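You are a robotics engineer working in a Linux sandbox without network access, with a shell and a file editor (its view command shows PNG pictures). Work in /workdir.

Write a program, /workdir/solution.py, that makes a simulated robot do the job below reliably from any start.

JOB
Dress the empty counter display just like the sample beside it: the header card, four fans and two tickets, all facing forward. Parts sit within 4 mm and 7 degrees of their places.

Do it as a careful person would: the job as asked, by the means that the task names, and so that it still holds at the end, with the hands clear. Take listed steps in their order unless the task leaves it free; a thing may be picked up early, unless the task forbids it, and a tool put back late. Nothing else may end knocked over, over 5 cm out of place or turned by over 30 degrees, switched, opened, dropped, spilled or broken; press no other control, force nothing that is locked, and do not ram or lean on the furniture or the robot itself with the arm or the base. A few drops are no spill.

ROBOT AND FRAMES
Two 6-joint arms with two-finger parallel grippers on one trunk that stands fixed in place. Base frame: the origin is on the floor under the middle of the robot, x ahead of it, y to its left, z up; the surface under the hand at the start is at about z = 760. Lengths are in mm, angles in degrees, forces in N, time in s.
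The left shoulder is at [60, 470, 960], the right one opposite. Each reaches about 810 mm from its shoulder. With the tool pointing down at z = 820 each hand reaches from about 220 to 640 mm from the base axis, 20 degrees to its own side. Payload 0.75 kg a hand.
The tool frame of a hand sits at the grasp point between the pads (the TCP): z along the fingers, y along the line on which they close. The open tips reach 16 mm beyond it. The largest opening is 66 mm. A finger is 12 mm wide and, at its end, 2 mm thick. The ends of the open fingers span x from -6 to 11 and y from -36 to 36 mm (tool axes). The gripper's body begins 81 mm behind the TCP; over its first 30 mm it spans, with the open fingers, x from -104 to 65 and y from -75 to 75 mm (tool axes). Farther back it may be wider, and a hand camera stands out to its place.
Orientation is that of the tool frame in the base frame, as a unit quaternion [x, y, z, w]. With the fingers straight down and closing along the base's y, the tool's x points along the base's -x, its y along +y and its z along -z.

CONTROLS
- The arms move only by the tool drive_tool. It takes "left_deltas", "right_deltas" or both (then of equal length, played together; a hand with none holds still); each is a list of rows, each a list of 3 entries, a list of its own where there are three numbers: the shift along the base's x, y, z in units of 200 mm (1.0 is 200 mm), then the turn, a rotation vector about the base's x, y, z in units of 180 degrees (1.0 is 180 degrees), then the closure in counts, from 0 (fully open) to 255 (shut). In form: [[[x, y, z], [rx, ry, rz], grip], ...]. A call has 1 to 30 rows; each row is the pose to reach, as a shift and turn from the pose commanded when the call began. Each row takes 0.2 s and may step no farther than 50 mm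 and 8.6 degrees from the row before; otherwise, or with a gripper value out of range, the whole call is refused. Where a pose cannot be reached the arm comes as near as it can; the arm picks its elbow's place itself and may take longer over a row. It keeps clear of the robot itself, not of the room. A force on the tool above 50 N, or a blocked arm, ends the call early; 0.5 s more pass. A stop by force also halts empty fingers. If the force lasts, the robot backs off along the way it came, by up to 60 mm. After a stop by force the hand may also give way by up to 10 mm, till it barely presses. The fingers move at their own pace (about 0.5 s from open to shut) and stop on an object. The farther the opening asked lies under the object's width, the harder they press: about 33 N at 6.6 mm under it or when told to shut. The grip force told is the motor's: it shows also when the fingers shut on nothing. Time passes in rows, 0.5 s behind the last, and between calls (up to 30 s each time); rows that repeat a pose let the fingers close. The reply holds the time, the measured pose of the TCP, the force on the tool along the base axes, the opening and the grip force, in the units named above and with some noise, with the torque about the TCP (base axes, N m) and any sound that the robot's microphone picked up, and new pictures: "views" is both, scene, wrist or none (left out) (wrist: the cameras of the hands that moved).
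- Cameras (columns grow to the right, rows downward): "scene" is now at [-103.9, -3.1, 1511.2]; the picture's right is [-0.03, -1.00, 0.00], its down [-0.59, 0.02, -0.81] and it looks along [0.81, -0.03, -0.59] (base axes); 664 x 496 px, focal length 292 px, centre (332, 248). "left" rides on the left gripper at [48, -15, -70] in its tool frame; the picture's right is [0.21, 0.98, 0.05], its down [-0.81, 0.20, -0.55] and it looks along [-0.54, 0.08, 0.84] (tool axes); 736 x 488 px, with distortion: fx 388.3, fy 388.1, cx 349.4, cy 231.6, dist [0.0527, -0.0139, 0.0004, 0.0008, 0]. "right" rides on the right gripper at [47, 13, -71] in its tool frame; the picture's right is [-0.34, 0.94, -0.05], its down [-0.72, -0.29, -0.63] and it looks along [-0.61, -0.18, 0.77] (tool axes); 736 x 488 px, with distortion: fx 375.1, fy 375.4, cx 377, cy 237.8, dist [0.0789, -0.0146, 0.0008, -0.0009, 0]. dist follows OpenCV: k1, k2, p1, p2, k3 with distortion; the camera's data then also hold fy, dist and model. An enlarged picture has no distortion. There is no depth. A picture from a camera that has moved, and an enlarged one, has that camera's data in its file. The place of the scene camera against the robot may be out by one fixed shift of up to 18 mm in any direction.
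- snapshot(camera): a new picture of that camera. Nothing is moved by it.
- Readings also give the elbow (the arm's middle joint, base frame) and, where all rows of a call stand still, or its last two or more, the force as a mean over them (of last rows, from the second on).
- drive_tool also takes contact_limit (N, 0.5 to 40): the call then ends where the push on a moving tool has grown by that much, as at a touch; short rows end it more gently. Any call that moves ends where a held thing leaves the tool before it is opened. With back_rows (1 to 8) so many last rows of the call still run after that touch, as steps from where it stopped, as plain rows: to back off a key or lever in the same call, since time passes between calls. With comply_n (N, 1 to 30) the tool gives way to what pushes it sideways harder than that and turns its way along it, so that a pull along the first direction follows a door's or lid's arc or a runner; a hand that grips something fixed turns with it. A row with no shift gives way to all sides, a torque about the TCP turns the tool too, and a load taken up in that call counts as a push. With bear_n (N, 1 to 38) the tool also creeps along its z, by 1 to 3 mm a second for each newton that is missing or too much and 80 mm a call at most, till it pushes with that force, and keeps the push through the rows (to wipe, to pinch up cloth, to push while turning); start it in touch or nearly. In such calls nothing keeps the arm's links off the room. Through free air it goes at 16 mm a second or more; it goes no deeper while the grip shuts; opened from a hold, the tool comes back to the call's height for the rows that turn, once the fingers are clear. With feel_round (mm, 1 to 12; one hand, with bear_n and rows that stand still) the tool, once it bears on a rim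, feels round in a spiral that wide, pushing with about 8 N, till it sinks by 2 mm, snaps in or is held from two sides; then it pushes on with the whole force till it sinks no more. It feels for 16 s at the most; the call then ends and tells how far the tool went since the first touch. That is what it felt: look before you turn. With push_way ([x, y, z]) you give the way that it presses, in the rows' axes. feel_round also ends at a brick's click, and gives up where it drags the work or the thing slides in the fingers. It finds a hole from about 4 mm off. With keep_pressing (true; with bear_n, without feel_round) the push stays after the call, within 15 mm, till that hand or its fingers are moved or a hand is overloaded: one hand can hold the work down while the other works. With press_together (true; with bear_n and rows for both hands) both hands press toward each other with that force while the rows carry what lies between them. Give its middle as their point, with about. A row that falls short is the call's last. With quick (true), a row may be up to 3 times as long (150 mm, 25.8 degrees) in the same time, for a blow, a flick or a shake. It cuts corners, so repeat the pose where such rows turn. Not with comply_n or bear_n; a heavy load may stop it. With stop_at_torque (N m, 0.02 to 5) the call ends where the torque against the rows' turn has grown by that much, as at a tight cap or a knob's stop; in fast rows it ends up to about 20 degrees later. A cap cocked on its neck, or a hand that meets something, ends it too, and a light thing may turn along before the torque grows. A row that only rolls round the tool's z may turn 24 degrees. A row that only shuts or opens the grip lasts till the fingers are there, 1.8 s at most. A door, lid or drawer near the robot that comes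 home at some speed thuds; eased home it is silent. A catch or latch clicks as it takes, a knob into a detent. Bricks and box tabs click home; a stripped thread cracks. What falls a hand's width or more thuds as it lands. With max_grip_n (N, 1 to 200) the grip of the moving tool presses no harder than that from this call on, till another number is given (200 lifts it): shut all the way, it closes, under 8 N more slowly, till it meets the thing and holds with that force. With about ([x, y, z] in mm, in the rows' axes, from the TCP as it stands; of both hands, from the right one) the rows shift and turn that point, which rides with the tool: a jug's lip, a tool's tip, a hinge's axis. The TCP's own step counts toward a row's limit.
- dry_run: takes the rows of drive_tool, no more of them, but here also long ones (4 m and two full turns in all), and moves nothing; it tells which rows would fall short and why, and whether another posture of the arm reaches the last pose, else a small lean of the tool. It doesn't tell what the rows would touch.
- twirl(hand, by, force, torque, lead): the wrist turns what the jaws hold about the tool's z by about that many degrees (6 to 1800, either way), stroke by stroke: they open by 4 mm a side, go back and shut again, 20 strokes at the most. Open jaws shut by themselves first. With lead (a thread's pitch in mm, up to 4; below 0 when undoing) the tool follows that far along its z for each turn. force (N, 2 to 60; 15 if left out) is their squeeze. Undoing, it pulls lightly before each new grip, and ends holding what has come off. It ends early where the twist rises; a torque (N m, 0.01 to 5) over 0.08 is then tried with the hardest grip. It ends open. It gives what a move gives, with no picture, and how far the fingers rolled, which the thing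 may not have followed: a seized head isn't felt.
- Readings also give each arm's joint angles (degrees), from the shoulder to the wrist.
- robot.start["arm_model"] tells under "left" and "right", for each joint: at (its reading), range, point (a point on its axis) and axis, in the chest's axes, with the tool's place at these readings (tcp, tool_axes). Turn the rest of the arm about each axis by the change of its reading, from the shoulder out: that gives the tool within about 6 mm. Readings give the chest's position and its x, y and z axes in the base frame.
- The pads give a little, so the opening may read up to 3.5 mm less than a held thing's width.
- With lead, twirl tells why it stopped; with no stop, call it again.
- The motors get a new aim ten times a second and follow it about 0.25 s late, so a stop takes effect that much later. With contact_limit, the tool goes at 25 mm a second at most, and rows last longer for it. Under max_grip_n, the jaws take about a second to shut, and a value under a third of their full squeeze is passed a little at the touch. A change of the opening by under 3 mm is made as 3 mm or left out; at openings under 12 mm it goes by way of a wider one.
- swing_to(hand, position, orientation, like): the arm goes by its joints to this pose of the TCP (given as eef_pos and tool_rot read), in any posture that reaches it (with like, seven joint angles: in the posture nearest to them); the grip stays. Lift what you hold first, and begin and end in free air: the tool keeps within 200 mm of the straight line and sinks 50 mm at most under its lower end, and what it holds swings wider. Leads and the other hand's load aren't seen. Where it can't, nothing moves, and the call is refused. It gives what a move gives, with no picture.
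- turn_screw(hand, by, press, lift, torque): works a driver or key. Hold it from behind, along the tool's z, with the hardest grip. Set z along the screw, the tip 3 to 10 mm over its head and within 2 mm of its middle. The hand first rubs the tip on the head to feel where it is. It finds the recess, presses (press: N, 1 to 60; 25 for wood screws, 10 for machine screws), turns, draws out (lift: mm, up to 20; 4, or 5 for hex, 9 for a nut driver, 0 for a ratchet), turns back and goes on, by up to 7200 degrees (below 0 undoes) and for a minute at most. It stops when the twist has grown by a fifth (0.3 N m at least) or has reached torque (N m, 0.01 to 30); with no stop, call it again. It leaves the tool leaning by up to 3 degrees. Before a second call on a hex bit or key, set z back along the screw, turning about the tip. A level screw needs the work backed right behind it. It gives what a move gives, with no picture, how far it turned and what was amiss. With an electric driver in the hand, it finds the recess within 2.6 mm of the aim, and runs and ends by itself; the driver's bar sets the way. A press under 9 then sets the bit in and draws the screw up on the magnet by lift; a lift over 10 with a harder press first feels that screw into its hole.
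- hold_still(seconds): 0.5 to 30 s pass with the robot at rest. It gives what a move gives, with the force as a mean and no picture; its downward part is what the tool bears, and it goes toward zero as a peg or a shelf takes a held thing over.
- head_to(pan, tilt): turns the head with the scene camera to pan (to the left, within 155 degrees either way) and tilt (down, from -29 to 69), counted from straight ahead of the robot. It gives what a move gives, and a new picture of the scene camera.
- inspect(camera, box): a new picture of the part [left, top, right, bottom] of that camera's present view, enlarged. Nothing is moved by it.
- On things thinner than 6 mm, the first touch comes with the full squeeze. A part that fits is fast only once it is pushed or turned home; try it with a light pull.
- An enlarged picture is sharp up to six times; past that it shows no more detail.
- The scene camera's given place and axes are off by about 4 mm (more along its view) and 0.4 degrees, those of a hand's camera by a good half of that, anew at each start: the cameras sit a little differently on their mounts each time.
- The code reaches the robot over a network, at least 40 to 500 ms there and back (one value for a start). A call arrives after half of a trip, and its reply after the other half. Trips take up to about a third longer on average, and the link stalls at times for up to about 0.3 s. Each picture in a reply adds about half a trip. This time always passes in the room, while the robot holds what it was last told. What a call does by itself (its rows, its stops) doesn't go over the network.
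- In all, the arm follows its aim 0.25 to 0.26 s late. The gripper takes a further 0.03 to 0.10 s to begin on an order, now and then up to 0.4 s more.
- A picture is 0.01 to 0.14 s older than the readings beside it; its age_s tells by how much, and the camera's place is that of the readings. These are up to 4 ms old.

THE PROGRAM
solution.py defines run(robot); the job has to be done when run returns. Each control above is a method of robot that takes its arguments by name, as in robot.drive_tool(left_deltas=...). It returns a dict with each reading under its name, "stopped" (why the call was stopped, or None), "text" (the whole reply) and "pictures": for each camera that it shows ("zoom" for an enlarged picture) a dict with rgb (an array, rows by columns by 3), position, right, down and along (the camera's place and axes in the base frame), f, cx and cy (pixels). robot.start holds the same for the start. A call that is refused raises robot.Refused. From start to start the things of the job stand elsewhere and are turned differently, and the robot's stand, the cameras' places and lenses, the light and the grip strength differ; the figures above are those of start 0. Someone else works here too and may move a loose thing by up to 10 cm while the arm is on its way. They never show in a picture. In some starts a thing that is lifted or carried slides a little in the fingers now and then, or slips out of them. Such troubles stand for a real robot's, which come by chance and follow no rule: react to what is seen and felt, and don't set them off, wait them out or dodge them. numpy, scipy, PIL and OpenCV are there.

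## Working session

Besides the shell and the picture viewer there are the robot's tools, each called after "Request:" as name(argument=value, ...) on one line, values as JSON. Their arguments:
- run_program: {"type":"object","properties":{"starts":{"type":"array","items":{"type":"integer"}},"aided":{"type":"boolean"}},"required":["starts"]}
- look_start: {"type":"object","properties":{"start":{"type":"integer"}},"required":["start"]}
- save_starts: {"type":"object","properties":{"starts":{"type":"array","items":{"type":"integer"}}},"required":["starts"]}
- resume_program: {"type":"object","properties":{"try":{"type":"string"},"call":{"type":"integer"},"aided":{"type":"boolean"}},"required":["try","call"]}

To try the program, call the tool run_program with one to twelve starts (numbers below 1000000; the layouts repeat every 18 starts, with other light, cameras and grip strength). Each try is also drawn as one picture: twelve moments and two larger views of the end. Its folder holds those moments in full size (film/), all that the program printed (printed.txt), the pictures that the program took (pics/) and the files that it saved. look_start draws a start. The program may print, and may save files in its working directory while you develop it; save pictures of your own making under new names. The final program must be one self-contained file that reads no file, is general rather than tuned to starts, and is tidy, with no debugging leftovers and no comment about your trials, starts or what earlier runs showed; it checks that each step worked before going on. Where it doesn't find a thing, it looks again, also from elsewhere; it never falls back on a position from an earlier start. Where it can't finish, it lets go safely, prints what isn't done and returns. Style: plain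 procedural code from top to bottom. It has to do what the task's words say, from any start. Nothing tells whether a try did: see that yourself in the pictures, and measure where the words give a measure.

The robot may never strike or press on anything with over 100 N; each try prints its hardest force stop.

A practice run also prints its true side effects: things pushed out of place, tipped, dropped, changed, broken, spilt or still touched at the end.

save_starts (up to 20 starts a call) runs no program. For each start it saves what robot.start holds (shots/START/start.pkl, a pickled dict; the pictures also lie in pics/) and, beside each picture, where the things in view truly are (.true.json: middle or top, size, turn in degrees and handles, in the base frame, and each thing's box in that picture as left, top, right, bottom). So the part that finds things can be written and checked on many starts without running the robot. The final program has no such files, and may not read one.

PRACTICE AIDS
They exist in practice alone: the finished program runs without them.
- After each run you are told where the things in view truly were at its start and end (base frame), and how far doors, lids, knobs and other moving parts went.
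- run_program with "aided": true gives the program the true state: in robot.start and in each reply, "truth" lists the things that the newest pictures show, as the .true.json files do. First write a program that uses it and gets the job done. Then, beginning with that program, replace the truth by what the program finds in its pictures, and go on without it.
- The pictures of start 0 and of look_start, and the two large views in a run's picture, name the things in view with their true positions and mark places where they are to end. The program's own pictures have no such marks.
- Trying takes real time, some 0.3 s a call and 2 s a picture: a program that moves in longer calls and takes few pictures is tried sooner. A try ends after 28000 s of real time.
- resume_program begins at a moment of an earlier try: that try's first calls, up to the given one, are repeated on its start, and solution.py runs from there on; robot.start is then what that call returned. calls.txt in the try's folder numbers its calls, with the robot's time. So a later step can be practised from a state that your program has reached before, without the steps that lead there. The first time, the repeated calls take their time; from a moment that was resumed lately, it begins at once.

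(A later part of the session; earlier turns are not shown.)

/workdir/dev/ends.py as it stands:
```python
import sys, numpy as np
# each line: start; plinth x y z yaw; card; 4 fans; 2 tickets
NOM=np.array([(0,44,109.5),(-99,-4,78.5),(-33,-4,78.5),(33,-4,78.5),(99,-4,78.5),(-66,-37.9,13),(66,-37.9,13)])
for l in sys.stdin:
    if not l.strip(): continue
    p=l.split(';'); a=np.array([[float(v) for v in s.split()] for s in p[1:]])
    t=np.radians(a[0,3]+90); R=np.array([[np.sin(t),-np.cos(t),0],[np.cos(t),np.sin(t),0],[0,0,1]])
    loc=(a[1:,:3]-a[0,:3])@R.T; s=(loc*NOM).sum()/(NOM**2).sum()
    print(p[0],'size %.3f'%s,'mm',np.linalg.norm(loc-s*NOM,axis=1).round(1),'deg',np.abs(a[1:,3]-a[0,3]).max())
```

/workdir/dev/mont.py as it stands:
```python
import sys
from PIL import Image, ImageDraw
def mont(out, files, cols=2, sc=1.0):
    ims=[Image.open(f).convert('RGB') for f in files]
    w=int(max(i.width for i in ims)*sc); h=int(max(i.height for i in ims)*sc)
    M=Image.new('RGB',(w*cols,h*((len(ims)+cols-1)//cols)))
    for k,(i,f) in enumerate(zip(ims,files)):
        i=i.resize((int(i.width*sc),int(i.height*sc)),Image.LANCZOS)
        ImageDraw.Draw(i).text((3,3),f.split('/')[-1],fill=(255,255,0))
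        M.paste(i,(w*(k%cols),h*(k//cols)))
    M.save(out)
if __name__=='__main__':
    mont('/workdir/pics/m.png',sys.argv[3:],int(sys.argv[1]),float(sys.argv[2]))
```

Request:
run_program(starts=[1008,2021,3028,4037,5047,6056,7065,8078,9087,10096,11107,12114])

```text
start 1008: the program ran to its end; ended at 1148 s after 563 calls; force stops 0; side effects: none; picture: runs/039_start1008/film.png
truly, at the start (base frame, mm): display plinth middle [644.0, 132.0, 778.0], turned -88.0 degrees; header card middle [630.0, -177.0, 877.0], turned -91.0 degrees; display fan middle [530.0, 187.0, 783.0], turned -97.0 degrees; display fan middle [412.0, -165.0, 783.0], turned -107.0 degrees; display fan middle [608.0, 431.0, 783.0], turned -73.0 degrees; display fan middle [436.0, 25.0, 783.0], turned -98.0 degrees; shelf ticket middle [557.0, -222.0, 788.0], turned -91.0 degrees; shelf ticket middle [558.0, -130.0, 788.0], turned -91.0 degrees; card rest middle [593.0, -177.0, 775.0], turned -91.0 degrees
truly, at the end (base frame, mm): display plinth middle [608.0, 111.0, 778.0], turned -108.0 degrees; header card middle [647.0, 98.0, 879.0], turned -108.0 degrees; display fan middle [633.0, 199.0, 851.0], turned -110.0 degrees; display fan middle [614.0, 140.0, 851.0], turned -108.0 degrees; display fan middle [596.0, 82.0, 851.0], turned -106.0 degrees; display fan middle [578.0, 25.0, 851.0], turned -108.0 degrees; shelf ticket middle [593.0, 178.0, 790.0], turned -108.0 degrees; shelf ticket middle [557.0, 62.0, 790.0], turned -108.0 degrees
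truly, parts that move: carton flap turns from 0 (shut) to 150 (open) degrees: 125 at the start, 125 to 125 on the way, 125 at the end; carton flap turns from 0 (shut) to 150 (open) degrees: 125 at the start, 125 to 125 on the way, 125 at the end; carton flap turns from 0 (shut) to 150 (open) degrees: 125 at the start, 125 to 125 on the way, 125 at the end; carton flap turns from 0 (shut) to 150 (open) degrees: 125 at the start, 125 to 125 on the way, 125 at the end
The display is dressed.

start 2021: the program ran to its end; ended at 1068 s after 555 calls; force stops 0; side effects: none; picture: runs/039_start2021/film.png
truly, at the start (base frame, mm): display plinth middle [587.0, 196.0, 784.0], turned -72.0 degrees; header card middle [629.0, -92.0, 886.0], turned -80.0 degrees; display fan middle [437.0, 12.0, 789.0], turned -87.0 degrees; display fan middle [464.0, 253.0, 789.0], turned -83.0 degrees; display fan middle [453.0, -187.0, 789.0], turned -84.0 degrees; display fan middle [440.0, 462.0, 789.0], turned -81.0 degrees; shelf ticket middle [564.0, -152.0, 795.0], turned -80.0 degrees; shelf ticket middle [547.0, -59.0, 795.0], turned -80.0 degrees; card rest middle [591.0, -99.0, 781.0], turned -80.0 degrees
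truly, at the end (base frame, mm): display plinth middle [566.0, 195.0, 784.0], turned -79.0 degrees; header card middle [608.0, 203.0, 888.0], turned -79.0 degrees; display fan middle [545.0, 287.0, 859.0], turned -81.0 degrees; display fan middle [557.0, 225.0, 859.0], turned -82.0 degrees; display fan middle [568.0, 164.0, 859.0], turned -79.0 degrees; display fan middle [580.0, 102.0, 859.0], turned -78.0 degrees; shelf ticket middle [519.0, 249.0, 796.0], turned -79.0 degrees; shelf ticket middle [543.0, 126.0, 796.0], turned -79.0 degrees; carton flap middle [451.0, 738.0, 984.0], turned to 125.0 degrees (shut 0.0, open 150.0); carton flap middle [508.0, 809.0, 984.0], turned to 125.0 degrees (shut 0.0, open 150.0)
truly, parts that move: carton flap turns from 0 (shut) to 150 (open) degrees: 125 at the start, 125 to 125 on the way, 125 at the end; carton flap turns from 0 (shut) to 150 (open) degrees: 125 at the start, 125 to 125 on the way, 125 at the end; carton flap turns from 0 (shut) to 150 (open) degrees: 125 at the start, 125 to 125 on the way, 125 at the end; carton flap turns from 0 (shut) to 150 (open) degrees: 125 at the start, 125 to 125 on the way, 125 at the end
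Setback: stopped in row 8 (left hand): the held thing left the tool; the commanded pose is now the measured one.
The display is dressed.

start 3028: the program ran to its end; ended at 971 s after 560 calls; force stops 0; side effects: none; picture: runs/039_start3028/film.png
truly, at the start (base frame, mm): display plinth middle [544.0, -19.0, 778.0], turned -85.0 degrees; header card middle [628.0, -272.0, 880.0], turned -67.0 degrees; display fan middle [340.0, 333.0, 783.0], turned 72.0 degrees; display fan middle [432.0, -67.0, 783.0], turned -84.0 degrees; display fan middle [417.0, 128.0, 783.0], turned -94.0 degrees; display fan middle [427.0, -282.0, 783.0], turned 128.0 degrees; shelf ticket middle [577.0, -345.0, 788.0], turned -67.0 degrees; shelf ticket middle [541.0, -257.0, 788.0], turned -67.0 degrees; carton flap middle [401.0, 530.0, 978.0], turned to 125.0 degrees (shut 0.0, open 150.0); card rest middle [592.0, -287.0, 775.0], turned -67.0 degrees
truly, at the end (base frame, mm): display plinth middle [541.0, -20.0, 778.0], turned -86.0 degrees; header card middle [583.0, -18.0, 882.0], turned -87.0 degrees; display fan middle [532.0, 74.0, 853.0], turned -87.0 degrees; display fan middle [536.0, 11.0, 853.0], turned -86.0 degrees; display fan middle [540.0, -51.0, 853.0], turned -84.0 degrees; display fan middle [544.0, -114.0, 853.0], turned -87.0 degrees; shelf ticket middle [502.0, 41.0, 790.0], turned -87.0 degrees; shelf ticket middle [509.0, -84.0, 790.0], turned -87.0 degrees; carton flap middle [401.0, 530.0, 978.0], turned to 125.0 degrees (shut 0.0, open 150.0); carton flap middle [427.0, 675.0, 978.0], turned to 125.0 degrees (shut 0.0, open 150.0); carton flap middle [411.0, 773.0, 978.0], turned to 125.0 degrees (shut 0.0, open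 150.0); fan carton middle [446.0, 555.0, 854.0], turned 119.0 degrees; fan carton middle [473.0, 699.0, 854.0], turned 118.0 degrees
truly, parts that move: carton flap turns from 0 (shut) to 150 (open) degrees: 125 at the start, 125 to 125 on the way, 125 at the end; carton flap turns from 0 (shut) to 150 (open) degrees: 125 at the start, 125 to 125 on the way, 125 at the end; carton flap turns from 0 (shut) to 150 (open) degrees: 125 at the start, 125 to 125 on the way, 125 at the end; carton flap turns from 0 (shut) to 150 (open) degrees: 125 at the start, 125 to 125 on the way, 125 at the end
The display is dressed.

start 4037: the program ran to its end; ended at 921 s after 528 calls; force stops 0; side effects: none; picture: runs/039_start4037/film.png
truly, at the start (base frame, mm): display plinth middle [587.0, 196.0, 784.0], turned -72.0 degrees; header card middle [629.0, -92.0, 886.0], turned -80.0 degrees; display fan middle [437.0, 12.0, 789.0], turned -87.0 degrees; display fan middle [464.0, 253.0, 789.0], turned -83.0 degrees; display fan middle [453.0, -187.0, 789.0], turned -84.0 degrees; display fan middle [440.0, 462.0, 789.0], turned -81.0 degrees; shelf ticket middle [564.0, -152.0, 795.0], turned -80.0 degrees; shelf ticket middle [547.0, -59.0, 795.0], turned -80.0 degrees; card rest middle [591.0, -99.0, 781.0], turned -80.0 degrees
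truly, at the end (base frame, mm): display plinth middle [588.0, 196.0, 784.0], turned -72.0 degrees; header card middle [628.0, 209.0, 888.0], turned -72.0 degrees; display fan middle [555.0, 284.0, 859.0], turned -72.0 degrees; display fan middle [575.0, 225.0, 859.0], turned -75.0 degrees; display fan middle [594.0, 165.0, 859.0], turned -72.0 degrees; display fan middle [614.0, 105.0, 859.0], turned -72.0 degrees; shelf ticket middle [535.0, 244.0, 796.0], turned -72.0 degrees; shelf ticket middle [573.0, 124.0, 796.0], turned -72.0 degrees; carton flap middle [451.0, 738.0, 984.0], turned to 125.0 degrees (shut 0.0, open 150.0); carton flap middle [508.0, 809.0, 984.0], turned to 125.0 degrees (shut 0.0, open 150.0)
truly, parts that move: carton flap turns from 0 (shut) to 150 (open) degrees: 125 at the start, 125 to 125 on the way, 125 at the end; carton flap turns from 0 (shut) to 150 (open) degrees: 125 at the start, 125 to 125 on the way, 125 at the end; carton flap turns from 0 (shut) to 150 (open) degrees: 125 at the start, 125 to 125 on the way, 125 at the end; carton flap turns from 0 (shut) to 150 (open) degrees: 125 at the start, 125 to 125 on the way, 125 at the end
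The display is dressed.

start 5047: the program ran to its end; ended at 934 s after 445 calls; force stops 0; side effects: none; picture: runs/039_start5047/film.png
truly, at the start (base frame, mm): display plinth middle [607.0, 150.0, 777.0], turned -99.0 degrees; header card middle [549.0, -160.0, 881.0], turned -98.0 degrees; display fan middle [419.0, 227.0, 781.0], turned -91.0 degrees; display fan middle [516.0, 480.0, 781.0], turned -67.0 degrees; display fan middle [508.0, 288.0, 781.0], turned -99.0 degrees; display fan middle [370.0, -56.0, 781.0], turned -117.0 degrees; shelf ticket middle [467.0, -197.0, 787.0], turned -98.0 degrees; shelf ticket middle [480.0, -102.0, 787.0], turned -98.0 degrees; card rest middle [510.0, -155.0, 774.0], turned -98.0 degrees
truly, at the end (base frame, mm): display plinth middle [571.0, 127.0, 777.0], turned -84.0 degrees; header card middle [614.0, 131.0, 882.0], turned -84.0 degrees; display fan middle [558.0, 221.0, 853.0], turned -84.0 degrees; display fan middle [565.0, 158.0, 853.0], turned -84.0 degrees; display fan middle [572.0, 95.0, 853.0], turned -84.0 degrees; display fan middle [578.0, 32.0, 853.0], turned -83.0 degrees; shelf ticket middle [528.0, 187.0, 789.0], turned -84.0 degrees; shelf ticket middle [542.0, 60.0, 789.0], turned -84.0 degrees
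truly, parts that move: carton flap turns from 0 (shut) to 150 (open) degrees: 125 at the start, 125 to 125 on the way, 125 at the end; carton flap turns from 0 (shut) to 150 (open) degrees: 125 at the start, 125 to 125 on the way, 125 at the end; carton flap turns from 0 (shut) to 150 (open) degrees: 125 at the start, 125 to 125 on the way, 125 at the end; carton flap turns from 0 (shut) to 150 (open) degrees: 125 at the start, 125 to 125 on the way, 125 at the end
Setback: the fan 4 has slipped.
The display is dressed.

start 6056: the program ran to its end; ended at 1105 s after 519 calls; force stops 0; side effects: none; picture: runs/039_start6056/film.png
truly, at the start (base frame, mm): display plinth middle [560.0, 140.0, 778.0], turned -93.0 degrees; header card middle [671.0, -199.0, 892.0], turned -89.0 degrees; display fan middle [429.0, 421.0, 783.0], turned -107.0 degrees; display fan middle [426.0, 208.0, 783.0], turned -93.0 degrees; display fan middle [476.0, -229.0, 783.0], turned -82.0 degrees; display fan middle [435.0, -12.0, 783.0], turned -93.0 degrees; shelf ticket middle [588.0, -254.0, 789.0], turned -89.0 degrees; shelf ticket middle [586.0, -147.0, 789.0], turned -89.0 degrees; card rest middle [627.0, -200.0, 774.0], turned -89.0 degrees
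truly, at the end (base frame, mm): display plinth middle [536.0, 101.0, 778.0], turned -98.0 degrees; header card middle [580.0, 95.0, 894.0], turned -98.0 degrees; display fan middle [547.0, 207.0, 862.0], turned -98.0 degrees; display fan middle [537.0, 136.0, 862.0], turned -98.0 degrees; display fan middle [527.0, 67.0, 862.0], turned -98.0 degrees; display fan middle [518.0, -3.0, 862.0], turned -99.0 degrees; shelf ticket middle [506.0, 177.0, 791.0], turned -98.0 degrees; shelf ticket middle [486.0, 37.0, 791.0], turned -98.0 degrees; carton flap middle [459.0, 783.0, 975.0], turned to 125.0 degrees (shut 0.0, open 150.0); carton flap middle [537.0, 695.0, 975.0], turned to 125.0 degrees (shut 0.0, open 150.0)
truly, parts that move: carton flap turns from 0 (shut) to 150 (open) degrees: 125 at the start, 125 to 125 on the way, 125 at the end; carton flap turns from 0 (shut) to 150 (open) degrees: 125 at the start, 125 to 125 on the way, 125 at the end; carton flap turns from 0 (shut) to 150 (open) degrees: 125 at the start, 125 to 125 on the way, 125 at the end; carton flap turns from 0 (shut) to 150 (open) degrees: 125 at the start, 125 to 125 on the way, 125 at the end
The display is dressed.

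start 7065: the program ran to its end; ended at 988 s after 543 calls; force stops 0; side effects: none; picture: runs/039_start7065/film.png
truly, at the start (base frame, mm): display plinth middle [612.0, -38.0, 790.0], turned -90.0 degrees; header card middle [667.0, -331.0, 905.0], turned -90.0 degrees; display fan middle [468.0, 79.0, 796.0], turned 84.0 degrees; display fan middle [488.0, -146.0, 796.0], turned -86.0 degrees; display fan middle [498.0, 283.0, 796.0], turned -94.0 degrees; display fan middle [501.0, -367.0, 796.0], turned 104.0 degrees; shelf ticket middle [584.0, -384.0, 802.0], turned -90.0 degrees; shelf ticket middle [584.0, -278.0, 802.0], turned -90.0 degrees
truly, at the end (base frame, mm): display plinth middle [573.0, -38.0, 790.0], turned -80.0 degrees; header card middle [620.0, -30.0, 907.0], turned -80.0 degrees; display fan middle [551.0, 64.0, 874.0], turned -80.0 degrees; display fan middle [563.0, -4.0, 874.0], turned -81.0 degrees; display fan middle [577.0, -73.0, 874.0], turned -80.0 degrees; display fan middle [589.0, -142.0, 874.0], turned -79.0 degrees; shelf ticket middle [521.0, 23.0, 804.0], turned -80.0 degrees; shelf ticket middle [546.0, -114.0, 804.0], turned -79.0 degrees
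truly, parts that move: carton flap turns from 0 (shut) to 150 (open) degrees: 125 at the start, 125 to 125 on the way, 125 at the end; carton flap turns from 0 (shut) to 150 (open) degrees: 125 at the start, 125 to 125 on the way, 125 at the end; carton flap turns from 0 (shut) to 150 (open) degrees: 125 at the start, 125 to 125 on the way, 125 at the end; carton flap turns from 0 (shut) to 150 (open) degrees: 125 at the start, 125 to 125 on the way, 125 at the end
The display is dressed.

start 8078: the program ran to its end; ended at 1059 s after 538 calls; force stops 0; side effects: none; picture: runs/039_start8078/film.png
truly, at the start (base frame, mm): display plinth middle [631.0, 103.0, 780.0], turned -115.0 degrees; header card middle [643.0, -271.0, 883.0], turned -88.0 degrees; display fan middle [474.0, -11.0, 785.0], turned -95.0 degrees; display fan middle [478.0, 204.0, 785.0], turned 70.0 degrees; display fan middle [598.0, 426.0, 785.0], turned -91.0 degrees; display fan middle [447.0, -265.0, 785.0], turned 93.0 degrees; shelf ticket middle [570.0, -322.0, 791.0], turned -88.0 degrees; shelf ticket middle [566.0, -226.0, 791.0], turned -88.0 degrees
truly, at the end (base frame, mm): display plinth middle [593.0, 81.0, 780.0], turned -103.0 degrees; header card middle [634.0, 71.0, 885.0], turned -103.0 degrees; display fan middle [611.0, 174.0, 856.0], turned -106.0 degrees; display fan middle [596.0, 113.0, 856.0], turned -104.0 degrees; display fan middle [583.0, 52.0, 856.0], turned -103.0 degrees; display fan middle [568.0, -11.0, 856.0], turned -103.0 degrees; shelf ticket middle [572.0, 150.0, 793.0], turned -102.0 degrees; shelf ticket middle [543.0, 27.0, 793.0], turned -103.0 degrees
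truly, parts that move: carton flap turns from 0 (shut) to 150 (open) degrees: 125 at the start, 125 to 125 on the way, 125 at the end; carton flap turns from 0 (shut) to 150 (open) degrees: 125 at the start, 125 to 125 on the way, 125 at the end; carton flap turns from 0 (shut) to 150 (open) degrees: 125 at the start, 125 to 125 on the way, 125 at the end; carton flap turns from 0 (shut) to 150 (open) degrees: 125 at the start, 125 to 125 on the way, 125 at the end
The display is dressed.

start 9087: the program ran to its end; ended at 898 s after 503 calls; force stops 0; side effects: none; picture: runs/039_start9087/film.png
truly, at the start (base frame, mm): display plinth middle [535.0, 99.0, 778.0], turned -94.0 degrees; header card middle [550.0, -239.0, 891.0], turned -89.0 degrees; display fan middle [344.0, -264.0, 783.0], turned -103.0 degrees; display fan middle [375.0, 431.0, 783.0], turned -93.0 degrees; display fan middle [374.0, 218.0, 783.0], turned -82.0 degrees; display fan middle [354.0, 7.0, 783.0], turned -92.0 degrees; shelf ticket middle [469.0, -293.0, 789.0], turned -89.0 degrees; shelf ticket middle [467.0, -188.0, 789.0], turned -89.0 degrees; card rest middle [508.0, -240.0, 775.0], turned -89.0 degrees
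truly, at the end (base frame, mm): display plinth middle [535.0, 99.0, 778.0], turned -94.0 degrees; header card middle [581.0, 96.0, 893.0], turned -94.0 degrees; display fan middle [538.0, 203.0, 861.0], turned -94.0 degrees; display fan middle [534.0, 134.0, 861.0], turned -94.0 degrees; display fan middle [529.0, 65.0, 861.0], turned -95.0 degrees; display fan middle [525.0, -3.0, 861.0], turned -94.0 degrees; shelf ticket middle [500.0, 170.0, 792.0], turned -94.0 degrees; shelf ticket middle [491.0, 34.0, 792.0], turned -94.0 degrees; carton flap middle [550.0, 660.0, 976.0], turned to 125.0 degrees (shut 0.0, open 150.0)
truly, parts that move: carton flap turns from 0 (shut) to 150 (open) degrees: 125 at the start, 125 to 125 on the way, 125 at the end; carton flap turns from 0 (shut) to 150 (open) degrees: 125 at the start, 125 to 125 on the way, 125 at the end; carton flap turns from 0 (shut) to 150 (open) degrees: 125 at the start, 125 to 125 on the way, 125 at the end; carton flap turns from 0 (shut) to 150 (open) degrees: 125 at the start, 125 to 125 on the way, 125 at the end
The display is dressed.

start 10096: the program ran to its end; ended at 1059 s after 523 calls; force stops 0; side effects: none; picture: runs/039_start10096/film.png
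truly, at the start (base frame, mm): display plinth middle [510.0, 15.0, 773.0], turned -72.0 degrees; header card middle [553.0, -274.0, 876.0], turned -80.0 degrees; display fan middle [273.0, 272.0, 777.0], turned 97.0 degrees; display fan middle [385.0, -189.0, 777.0], turned 97.0 degrees; display fan middle [391.0, -385.0, 777.0], turned -91.0 degrees; display fan middle [320.0, 88.0, 777.0], turned -62.0 degrees; shelf ticket middle [487.0, -334.0, 783.0], turned -80.0 degrees; shelf ticket middle [470.0, -240.0, 783.0], turned -80.0 degrees; card rest middle [514.0, -281.0, 770.0], turned -80.0 degrees; trim strip middle [654.0, 185.0, 772.0], turned 130.0 degrees; trim strip middle [661.0, 210.0, 770.0], turned 126.0 degrees; trim strip middle [659.0, 228.0, 769.0], turned 63.0 degrees; trim strip middle [655.0, 248.0, 765.0], turned -178.0 degrees; trim strip middle [683.0, 59.0, 768.0], turned 132.0 degrees; trim strip middle [674.0, 208.0, 766.0], turned 123.0 degrees; carton flap middle [458.0, 476.0, 973.0], turned to 125.0 degrees (shut 0.0, open 150.0)
truly, at the end (base frame, mm): display plinth middle [513.0, 14.0, 773.0], turned -72.0 degrees; header card middle [552.0, 28.0, 877.0], turned -72.0 degrees; display fan middle [479.0, 102.0, 848.0], turned -72.0 degrees; display fan middle [500.0, 42.0, 848.0], turned -72.0 degrees; display fan middle [519.0, -18.0, 848.0], turned -72.0 degrees; display fan middle [539.0, -77.0, 848.0], turned -71.0 degrees; shelf ticket middle [459.0, 62.0, 785.0], turned -72.0 degrees; shelf ticket middle [498.0, -57.0, 785.0], turned -72.0 degrees; carton flap middle [361.0, 625.0, 973.0], turned to 125.0 degrees (shut 0.0, open 150.0); carton flap middle [341.0, 723.0, 973.0], turned to 125.0 degrees (shut 0.0,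 open 150.0); carton flap middle [458.0, 476.0, 973.0], turned to 125.0 degrees (shut 0.0, open 150.0); fan carton middle [406.0, 651.0, 849.0], turned 120.0 degrees; fan carton middle [383.0, 754.0, 849.0], turned 126.0 degrees; fan carton middle [478.0, 524.0, 849.0], turned 157.0 degrees
truly, parts that move: carton flap turns from 0 (shut) to 150 (open) degrees: 125 at the start, 125 to 125 on the way, 125 at the end; carton flap turns from 0 (shut) to 150 (open) degrees: 125 at the start, 125 to 125 on the way, 125 at the end; carton flap turns from 0 (shut) to 150 (open) degrees: 125 at the start, 125 to 125 on the way, 125 at the end; carton flap turns from 0 (shut) to 150 (open) degrees: 125 at the start, 125 to 125 on the way, 125 at the end
The display is dressed.

start 11107: the program ran to its end; ended at 850 s after 439 calls; force stops 0; side effects: none; picture: runs/039_start11107/film.png
truly, at the start (base frame, mm): display plinth middle [469.0, 183.0, 772.0], turned -67.0 degrees; header card middle [582.0, -82.0, 879.0], turned -86.0 degrees; display fan middle [430.0, -140.0, 777.0], turned -85.0 degrees; display fan middle [331.0, 47.0, 777.0], turned -68.0 degrees; display fan middle [279.0, 482.0, 777.0], turned -66.0 degrees; display fan middle [307.0, 269.0, 777.0], turned -87.0 degrees; shelf ticket middle [507.0, -136.0, 783.0], turned -86.0 degrees; shelf ticket middle [501.0, -37.0, 783.0], turned -86.0 degrees; card rest middle [542.0, -84.0, 769.0], turned -86.0 degrees; trim strip middle [658.0, 236.0, 767.0], turned 125.0 degrees; trim strip middle [662.0, 307.0, 766.0], turned 135.0 degrees; trim strip middle [672.0, 236.0, 761.0], turned 100.0 degrees; trim strip middle [653.0, 374.0, 767.0], turned 90.0 degrees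; trim strip middle [626.0, 430.0, 770.0], turned 133.0 degrees; trim strip middle [622.0, 427.0, 761.0], turned 125.0 degrees; trim strip middle [682.0, 186.0, 769.0], turned 120.0 degrees
truly, at the end (base frame, mm): display plinth middle [469.0, 183.0, 772.0], turned -67.0 degrees; header card middle [510.0, 199.0, 881.0], turned -67.0 degrees; display fan middle [429.0, 272.0, 850.0], turned -67.0 degrees; display fan middle [453.0, 213.0, 850.0], turned -65.0 degrees; display fan middle [478.0, 151.0, 850.0], turned -67.0 degrees; display fan middle [504.0, 91.0, 850.0], turned -67.0 degrees; shelf ticket middle [410.0, 229.0, 785.0], turned -68.0 degrees; shelf ticket middle [460.0, 108.0, 785.0], turned -68.0 degrees; carton flap middle [319.0, 701.0, 971.0], turned to 125.0 degrees (shut 0.0, open 150.0); carton flap middle [314.0, 856.0, 971.0], turned to 125.0 degrees (shut 0.0, open 150.0); fan carton middle [347.0, 745.0, 847.0], turned 147.0 degrees
truly, parts that move: carton flap turns from 0 (shut) to 150 (open) degrees: 125 at the start, 125 to 125 on the way, 125 at the end; carton flap turns from 0 (shut) to 150 (open) degrees: 125 at the start, 125 to 125 on the way, 125 at the end; carton flap turns from 0 (shut) to 150 (open) degrees: 125 at the start, 125 to 125 on the way, 125 at the end; carton flap turns from 0 (shut) to 150 (open) degrees: 125 at the start, 125 to 125 on the way, 125 at the end
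Setback: stopped in row 8 (right hand): the held thing left the tool; the commanded pose is now the measured one.
The display is dressed.

start 12114: the program ran to its end; ended at 1410 s after 645 calls; force stops 0; side effects: none; picture: runs/039_start12114/film.png
truly, at the start (base frame, mm): display plinth middle [644.0, 132.0, 778.0], turned -88.0 degrees; header card middle [630.0, -177.0, 877.0], turned -91.0 degrees; display fan middle [530.0, 187.0, 783.0], turned -97.0 degrees; display fan middle [412.0, -165.0, 783.0], turned -107.0 degrees; display fan middle [608.0, 431.0, 783.0], turned -73.0 degrees; display fan middle [436.0, 25.0, 783.0], turned -98.0 degrees; shelf ticket middle [557.0, -222.0, 788.0], turned -91.0 degrees; shelf ticket middle [558.0, -130.0, 788.0], turned -91.0 degrees; card rest middle [593.0, -177.0, 775.0], turned -91.0 degrees
truly, at the end (base frame, mm): display plinth middle [609.0, 112.0, 778.0], turned -106.0 degrees; header card middle [648.0, 102.0, 879.0], turned -106.0 degrees; display fan middle [630.0, 201.0, 851.0], turned -108.0 degrees; display fan middle [614.0, 143.0, 851.0], turned -106.0 degrees; display fan middle [597.0, 84.0, 851.0], turned -104.0 degrees; display fan middle [580.0, 25.0, 851.0], turned -106.0 degrees; shelf ticket middle [591.0, 181.0, 790.0], turned -106.0 degrees; shelf ticket middle [559.0, 63.0, 790.0], turned -106.0 degrees
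truly, parts that move: carton flap turns from 0 (shut) to 150 (open) degrees: 125 at the start, 125 to 125 on the way, 125 at the end; carton flap turns from 0 (shut) to 150 (open) degrees: 125 at the start, 125 to 125 on the way, 125 at the end; carton flap turns from 0 (shut) to 150 (open) degrees: 125 at the start, 125 to 125 on the way, 125 at the end; carton flap turns from 0 (shut) to 150 (open) degrees: 125 at the start, 125 to 125 on the way, 125 at the end
Setback: the ticket 2 is not where it was.
Setback: the ticket 2 is not where it was.
The display is dressed.
```

```bash
cd /workdir && export OMP_NUM_THREADS=1 OPENBLAS_NUM_THREADS=1 && cmp solution.py runs/039_start1008/solution.py && echo same && python3 dev/ends.py <<'EOF'
1008; 608 111 778 -108; 647 98 879 -108; 633 199 851 -110; 614 140 851 -108; 596 82 851 -106; 578 25 851 -108; 593 178 790 -108; 557 62 790 -108
2021; 566 195 784 -79; 608 203 888 -79; 545 287 859 -81; 557 225 859 -82; 568 164 859 -79; 580 102 859 -78; 519 249 796 -79; 543 126 796 -79
3028; 541 -20 778 -86; 583 -18 882 -87; 532 74 853 -87; 536 11 853 -86; 540 -51 853 -84; 544 -114 853 -87; 502 41 790 -87; 509 -84 790 -87
4037; 588 196 784 -72; 628 209 888 -72; 555 284 859 -72; 575 225 859 -75; 594 165 859 -72; 614 105 859 -72; 535 244 796 -72; 573 124 796 -72
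5047; 571 127 777 -84; 614 131 882 -84; 558 221 853 -84; 565 158 853 -84; 572 95 853 -84; 578 32 853 -83; 528 187 789 -84; 542 60 789 -84
6056; 536 101 778 -98; 580 95 894 -98; 547 207 862 -98; 537 136 862 -98; 527 67 862 -98; 518 -3 862 -99; 506 177 791 -98; 486 37 791 -98
7065; 573 -38 790 -80; 620 -30 907 -80; 551 64 874 -80; 563 -4 874 -81; 577 -73 874 -80; 589 -142 874 -79; 521 23 804 -80; 546 -114 804 -79
8078; 593 81 780 -103; 634 71 885 -103; 611 174 856 -106; 596 113 856 -104; 583 52 856 -103; 568 -11 856 -103; 572 150 793 -102; 543 27 793 -103
9087; 535 99 778 -94; 581 96 893 -94; 538 203 861 -94; 534 134 861 -94; 529 65 861 -95; 525 -3 861 -94; 500 170 792 -94; 491 34 792 -94
10096; 513 14 773 -72; 552 28 877 -72; 479 102 848 -72; 500 42 848 -72; 519 -18 848 -72; 539 -77 848 -71; 459 62 785 -72; 498 -57 785 -72
11107; 469 183 772 -67; 510 199 881 -67; 429 272 850 -67; 453 213 850 -65; 478 151 850 -67; 504 91 850 -67; 410 229 785 -68; 460 108 785 -68
12114; 609 112 778 -106; 648 102 879 -106; 630 201 851 -108; 614 143 851 -106; 597 84 851 -104; 580 25 851 -106; 591 181 790 -106; 559 63 790 -106
EOF
python3 - <<'EOF'
import glob, cv2, numpy as np
ims=[]
for s in [1008,2021,3028,4037,5047,6056,7065,8078,9087,10096,11107,12114]:
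    f=sorted(glob.glob(f'/workdir/runs/039_start{s}/film/*.png'))[-1]
    im=cv2.imread(f); h,w=im.shape[:2]
    c=im[int(.17*h):int(.58*h),int(.16*w):int(.72*w)]
    c=cv2.resize(c,(660,360),interpolation=cv2.INTER_CUBIC); cv2.putText(c,str(s),(5,20),0,.7,(0,255,255),2); ims.append(c)
cv2.imwrite('/workdir/pics/ends039.png',np.vstack([np.hstack(ims[i:i+3]) for i in range(0,12,3)]))
EOF
ls runs/039_start12114/pics/*.png | xargs -n1 basename | grep -v zoom | tr '\n' ' '
```

```text
same
1008 size 0.924 mm [0.6 0.6 1.2 1.6 1.8 1.9 2.2] deg 2.0
2021 size 0.952 mm [0.9 0.8 0.8 0.7 0.4 1.  0.7] deg 3.0
3028 size 0.951 mm [1.  1.4 1.  0.9 0.5 1.6 1.3] deg 2.0
4037 size 0.953 mm [0.4 0.6 0.5 0.2 0.5 1.1 1.1] deg 3.0
5047 size 0.963 mm [1.1 1.  1.2 1.6 1.  0.8 0.9] deg 1.0
6056 size 1.066 mm [2.6 1.1 0.6 0.4 1.  1.1 0.9] deg 1.0
7065 size 1.064 mm [1.  1.2 0.6 2.2 2.  1.2 0.6] deg 1.0
8078 size 0.962 mm [0.6 0.9 0.7 1.5 0.5 1.2 0.6] deg 3.0
9087 size 1.048 mm [0.3 0.8 1.1 1.  2.  0.9 1.4] deg 1.0
10096 size 0.953 mm [1.4 1.4 0.8 0.9 0.5 0.8 0.4] deg 1.0
11107 size 0.992 mm [1.4 2.1 1.5 0.3 0.3 1.3 0.1] deg 2.0
12114 size 0.926 mm [1.3 0.8 0.7 0.5 0.3 1.2 0.6] deg 2.0
000_left.png 000_right.png 000_scene.png 009_scene.png 028_left.png 032_left.png 035_left.png 037_left.png 041_left.png 046_right.png 049_right.png 051_right.png 054_right.png 057_right.png 072_left.png 077_left.png 102_right.png 104_right.png 110_right.png 113_right.png 118_left.png 120_left.png 133_right.png 138_left.png 141_left.png 154_right.png 159_left.png 162_left.png 170_left.png 176_left.png 177_right.png 182_left.png 183_right.png 187_left.png 188_right.png 191_left.png 192_right.png 197_left.png 198_right.png 203_left.png 204_right.png 223_right.png 225_right.png 229_right.png 233_right.png 238_left.png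 241_left.png 248_left.png 255_left.png 256_right.png 260_left.png 261_right.png 266_left.png 267_right.png 286_left.png 290_left.png 310_right.png 312_right.png 318_right.png 322_right.png 326_left.png 328_left.png 339_left.png 342_left.png 346_right.png 348_right.png 358_right.png 363_right.png 364_left.png 368_right.png 369_left.png 374_right.png 375_left.png 394_left.png 397_left.png 401_left.png 404_left.png 409_right.png 413_right.png 417_right.png 427_right.png 431_right.png 436_left.png 438_left.png 449_left.png 457_left.png 458_right.png 463_left.png 464_right.png 468_left.png 469_right.png 489_left.png 491_left.png 495_left.png 499_left.png 503_right.png 506_right.png 515_right.png 518_right.png 522_left.png 525_left.png 533_left.png 540_left.png 541_right.png 545_left.png 546_right.png 549_left.png 550_right.png 553_left.png 554_right.png 558_left.png 559_right.png 563_left.png 564_right.png 582_right.png 585_right.png 591_right.png 595_right.png 600_left.png 602_left.png 612_left.png 618_left.png 619_right.png 623_left.png 624_right.png 628_left.png 629_right.png 646_left.png 648_left.png 650_left.png 654_left.png 657_left.png 661_right.png 663_right.png 672_right.png 677_right.png 678_left.png 682_right.png 683_left.png 688_right.png 689_left.png 
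```

View /workdir/pics/ends039.png

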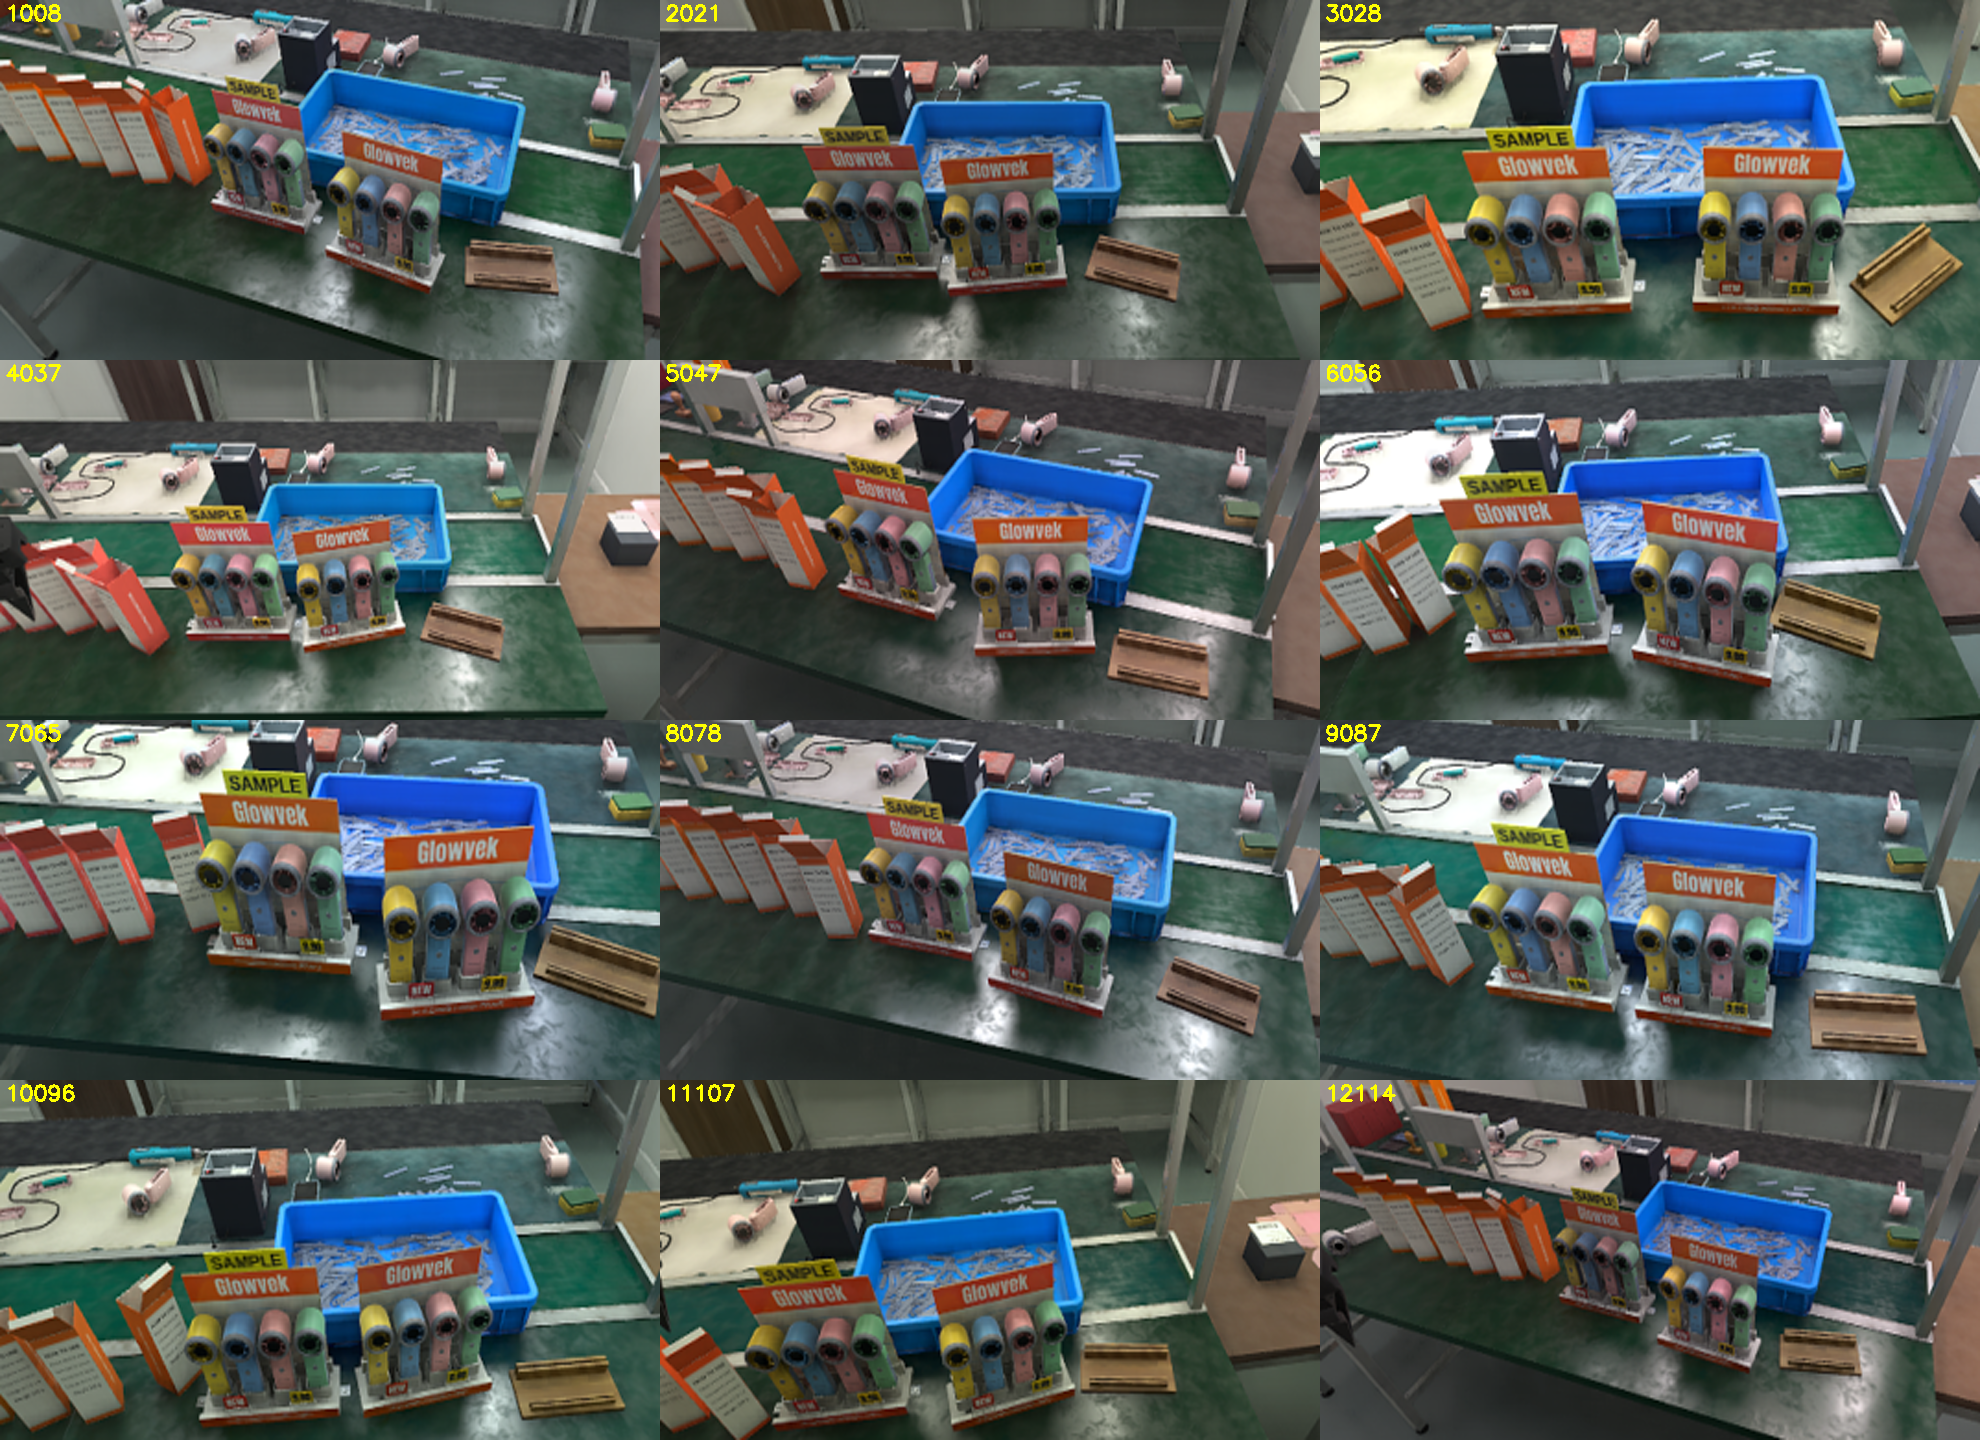

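```bash
cd /workdir && for s in 2021 11107 5047; do echo $s; grep -v -E " s (drive_tool|snapshot|inspect|swing_to|head_to)$" runs/039_start$s/calls.txt | head -5 | cut -c1-200; ls runs/039_start$s/pics/*.png | xargs -n1 basename | sed 's/.png//; s/_left/L/; s/_right/R/; s/.*_zoom/./; s/_scene/S/' | tr '\n' ' ' | sed 's/\. /./g'; echo; done; echo; ls runs/039_start12114/pics/*.png | xargs -n1 basename | sed 's/.png//; s/_left/L/; s/_right/R/; s/.*_zoom/./; s/_scene/S/' | tr '\n' ' ' | sed 's/\. /./g'; d=runs/039_start12114/pics; python3 dev/mont.py 3 0.8 $d/110_right.png $d/113_right.png $d/118_left.png $d/120_left.png $d/133_right.png $d/138_left.png $d/141_left.png $d/159_left.png $d/162_left.png
```

```text
2021
000L 000R 000S 009S ...........028L 032L 035L 039L 043L 048R 050R 054R 056R 059R ......072L 076L 080L .089L 090R .094L 095R .099L 100R .......123L 125L ......148R 150R 156R .161R .165L 168L 178L .186L 187R .191L 192R .198L 199R .......219R 222R ......242L 244L 251L .257L 258R .262L 263R .268L 269R ......286R 289R 295R .300R .304L 308L 319L .327L 328R .332L 333R .339L 340R ......356L 359L 363L .367L .371R 373R 381R .384R .389L 391L 398L .405L 406R .410L 411R .415L 416R .....434L 436L 441L ..........461L 463L 468L .472L .477R 479R 489R .492R .497L 499L 508L .515L 516R .520L 521R .526L 527R ....545R 548R 554R .559R .563L 567L 576L .582L 583R .589L 590R .594L 595R ...
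11107
000L 000R 000S 009S ...........028L 032L 035L 038L 040L 046R 048R 052R 055R 057R ......070L 074L 080L .086L 087R .093L 094R .100L 101R .......122R 124R 130R .135R .139L 144L 153L .160L 161R .167L 168R .173L 174R .......195L 197L 201L .208L 209R .213L 214R .219L 220R ......239L 241L 245L .252L 253R .257L 258R .261L 262R .....282L 284L 290L .298L 299R .303L 304R .308L 309R ....326R 328R 334R .338R .342L 346L 356L .362L 363R .367L 368R .374L 375R .378L 379R .383L 384R .387L 388R ....403R 405R ........426R 429R 435R .438R .443L 448L 456L .462L 463R .467L 468R .473L 474R ...
5047
000L 000R 000S 009S ...........028L 032L 035L 037L 041L 046R 048R 052R 056R 060R ......072L 074L ......104R 106R 111R .114R .119L 122L 131L .136L 137R .142L 143R .148L 149R .......169R 171R 175R .179R .184L 186L 193L .201L 202R .206L 207R .212L 213R .......234R 236R 240R .243R .247L 250L 258L ......272L 273R .280L 281R .286L 287R ......306L 308L 312L .319L 320R .324L 325R .330L 331R .....347L 350L 354L .361L 362R .366L 367R .372L 373R ....389R 391R 397R .400R .404L 406L 416L .425L 426R .431L 432R .437L 438R ....454L 456L 460L .468L 469R .473L 474R .478L 479R ...

000L 000R 000S 009S ...........028L 032L 035L 037L 041L 046R 049R 051R 054R 057R ......072L 077L ......102R 104R 110R .113R .118L 120L ......133R .138L 141L ......154R .159L 162L 170L .176L 177R .182L 183R .187L 188R .191L 192R .197L 198R .203L 204R .......223R 225R 229R .233R .238L 241L 248L .255L 256R .260L 261R .266L 267R .......286L 290L ......310R 312R 318R .322R .326L 328L 339L .342L .346R 348R 358R .363R 364L .368R 369L .374R 375L .......394L 397L 401L .404L .409R 413R 417R 427R .431R .436L 438L 449L .457L 458R .463L 464R .468L 469R ......489L 491L 495L .499L .503R 506R 515R .518R .522L 525L 533L .540L 541R .545L 546R .549L 550R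 .553L 554R .558L 559R .563L 564R .....582R 585R 591R .595R .600L 602L 612L .618L 619R .623L 624R .628L 629R ....646L 648L 650L 654L .657L .661R 663R 672R .677R 678L .682R 683L .688R 689L ...
```

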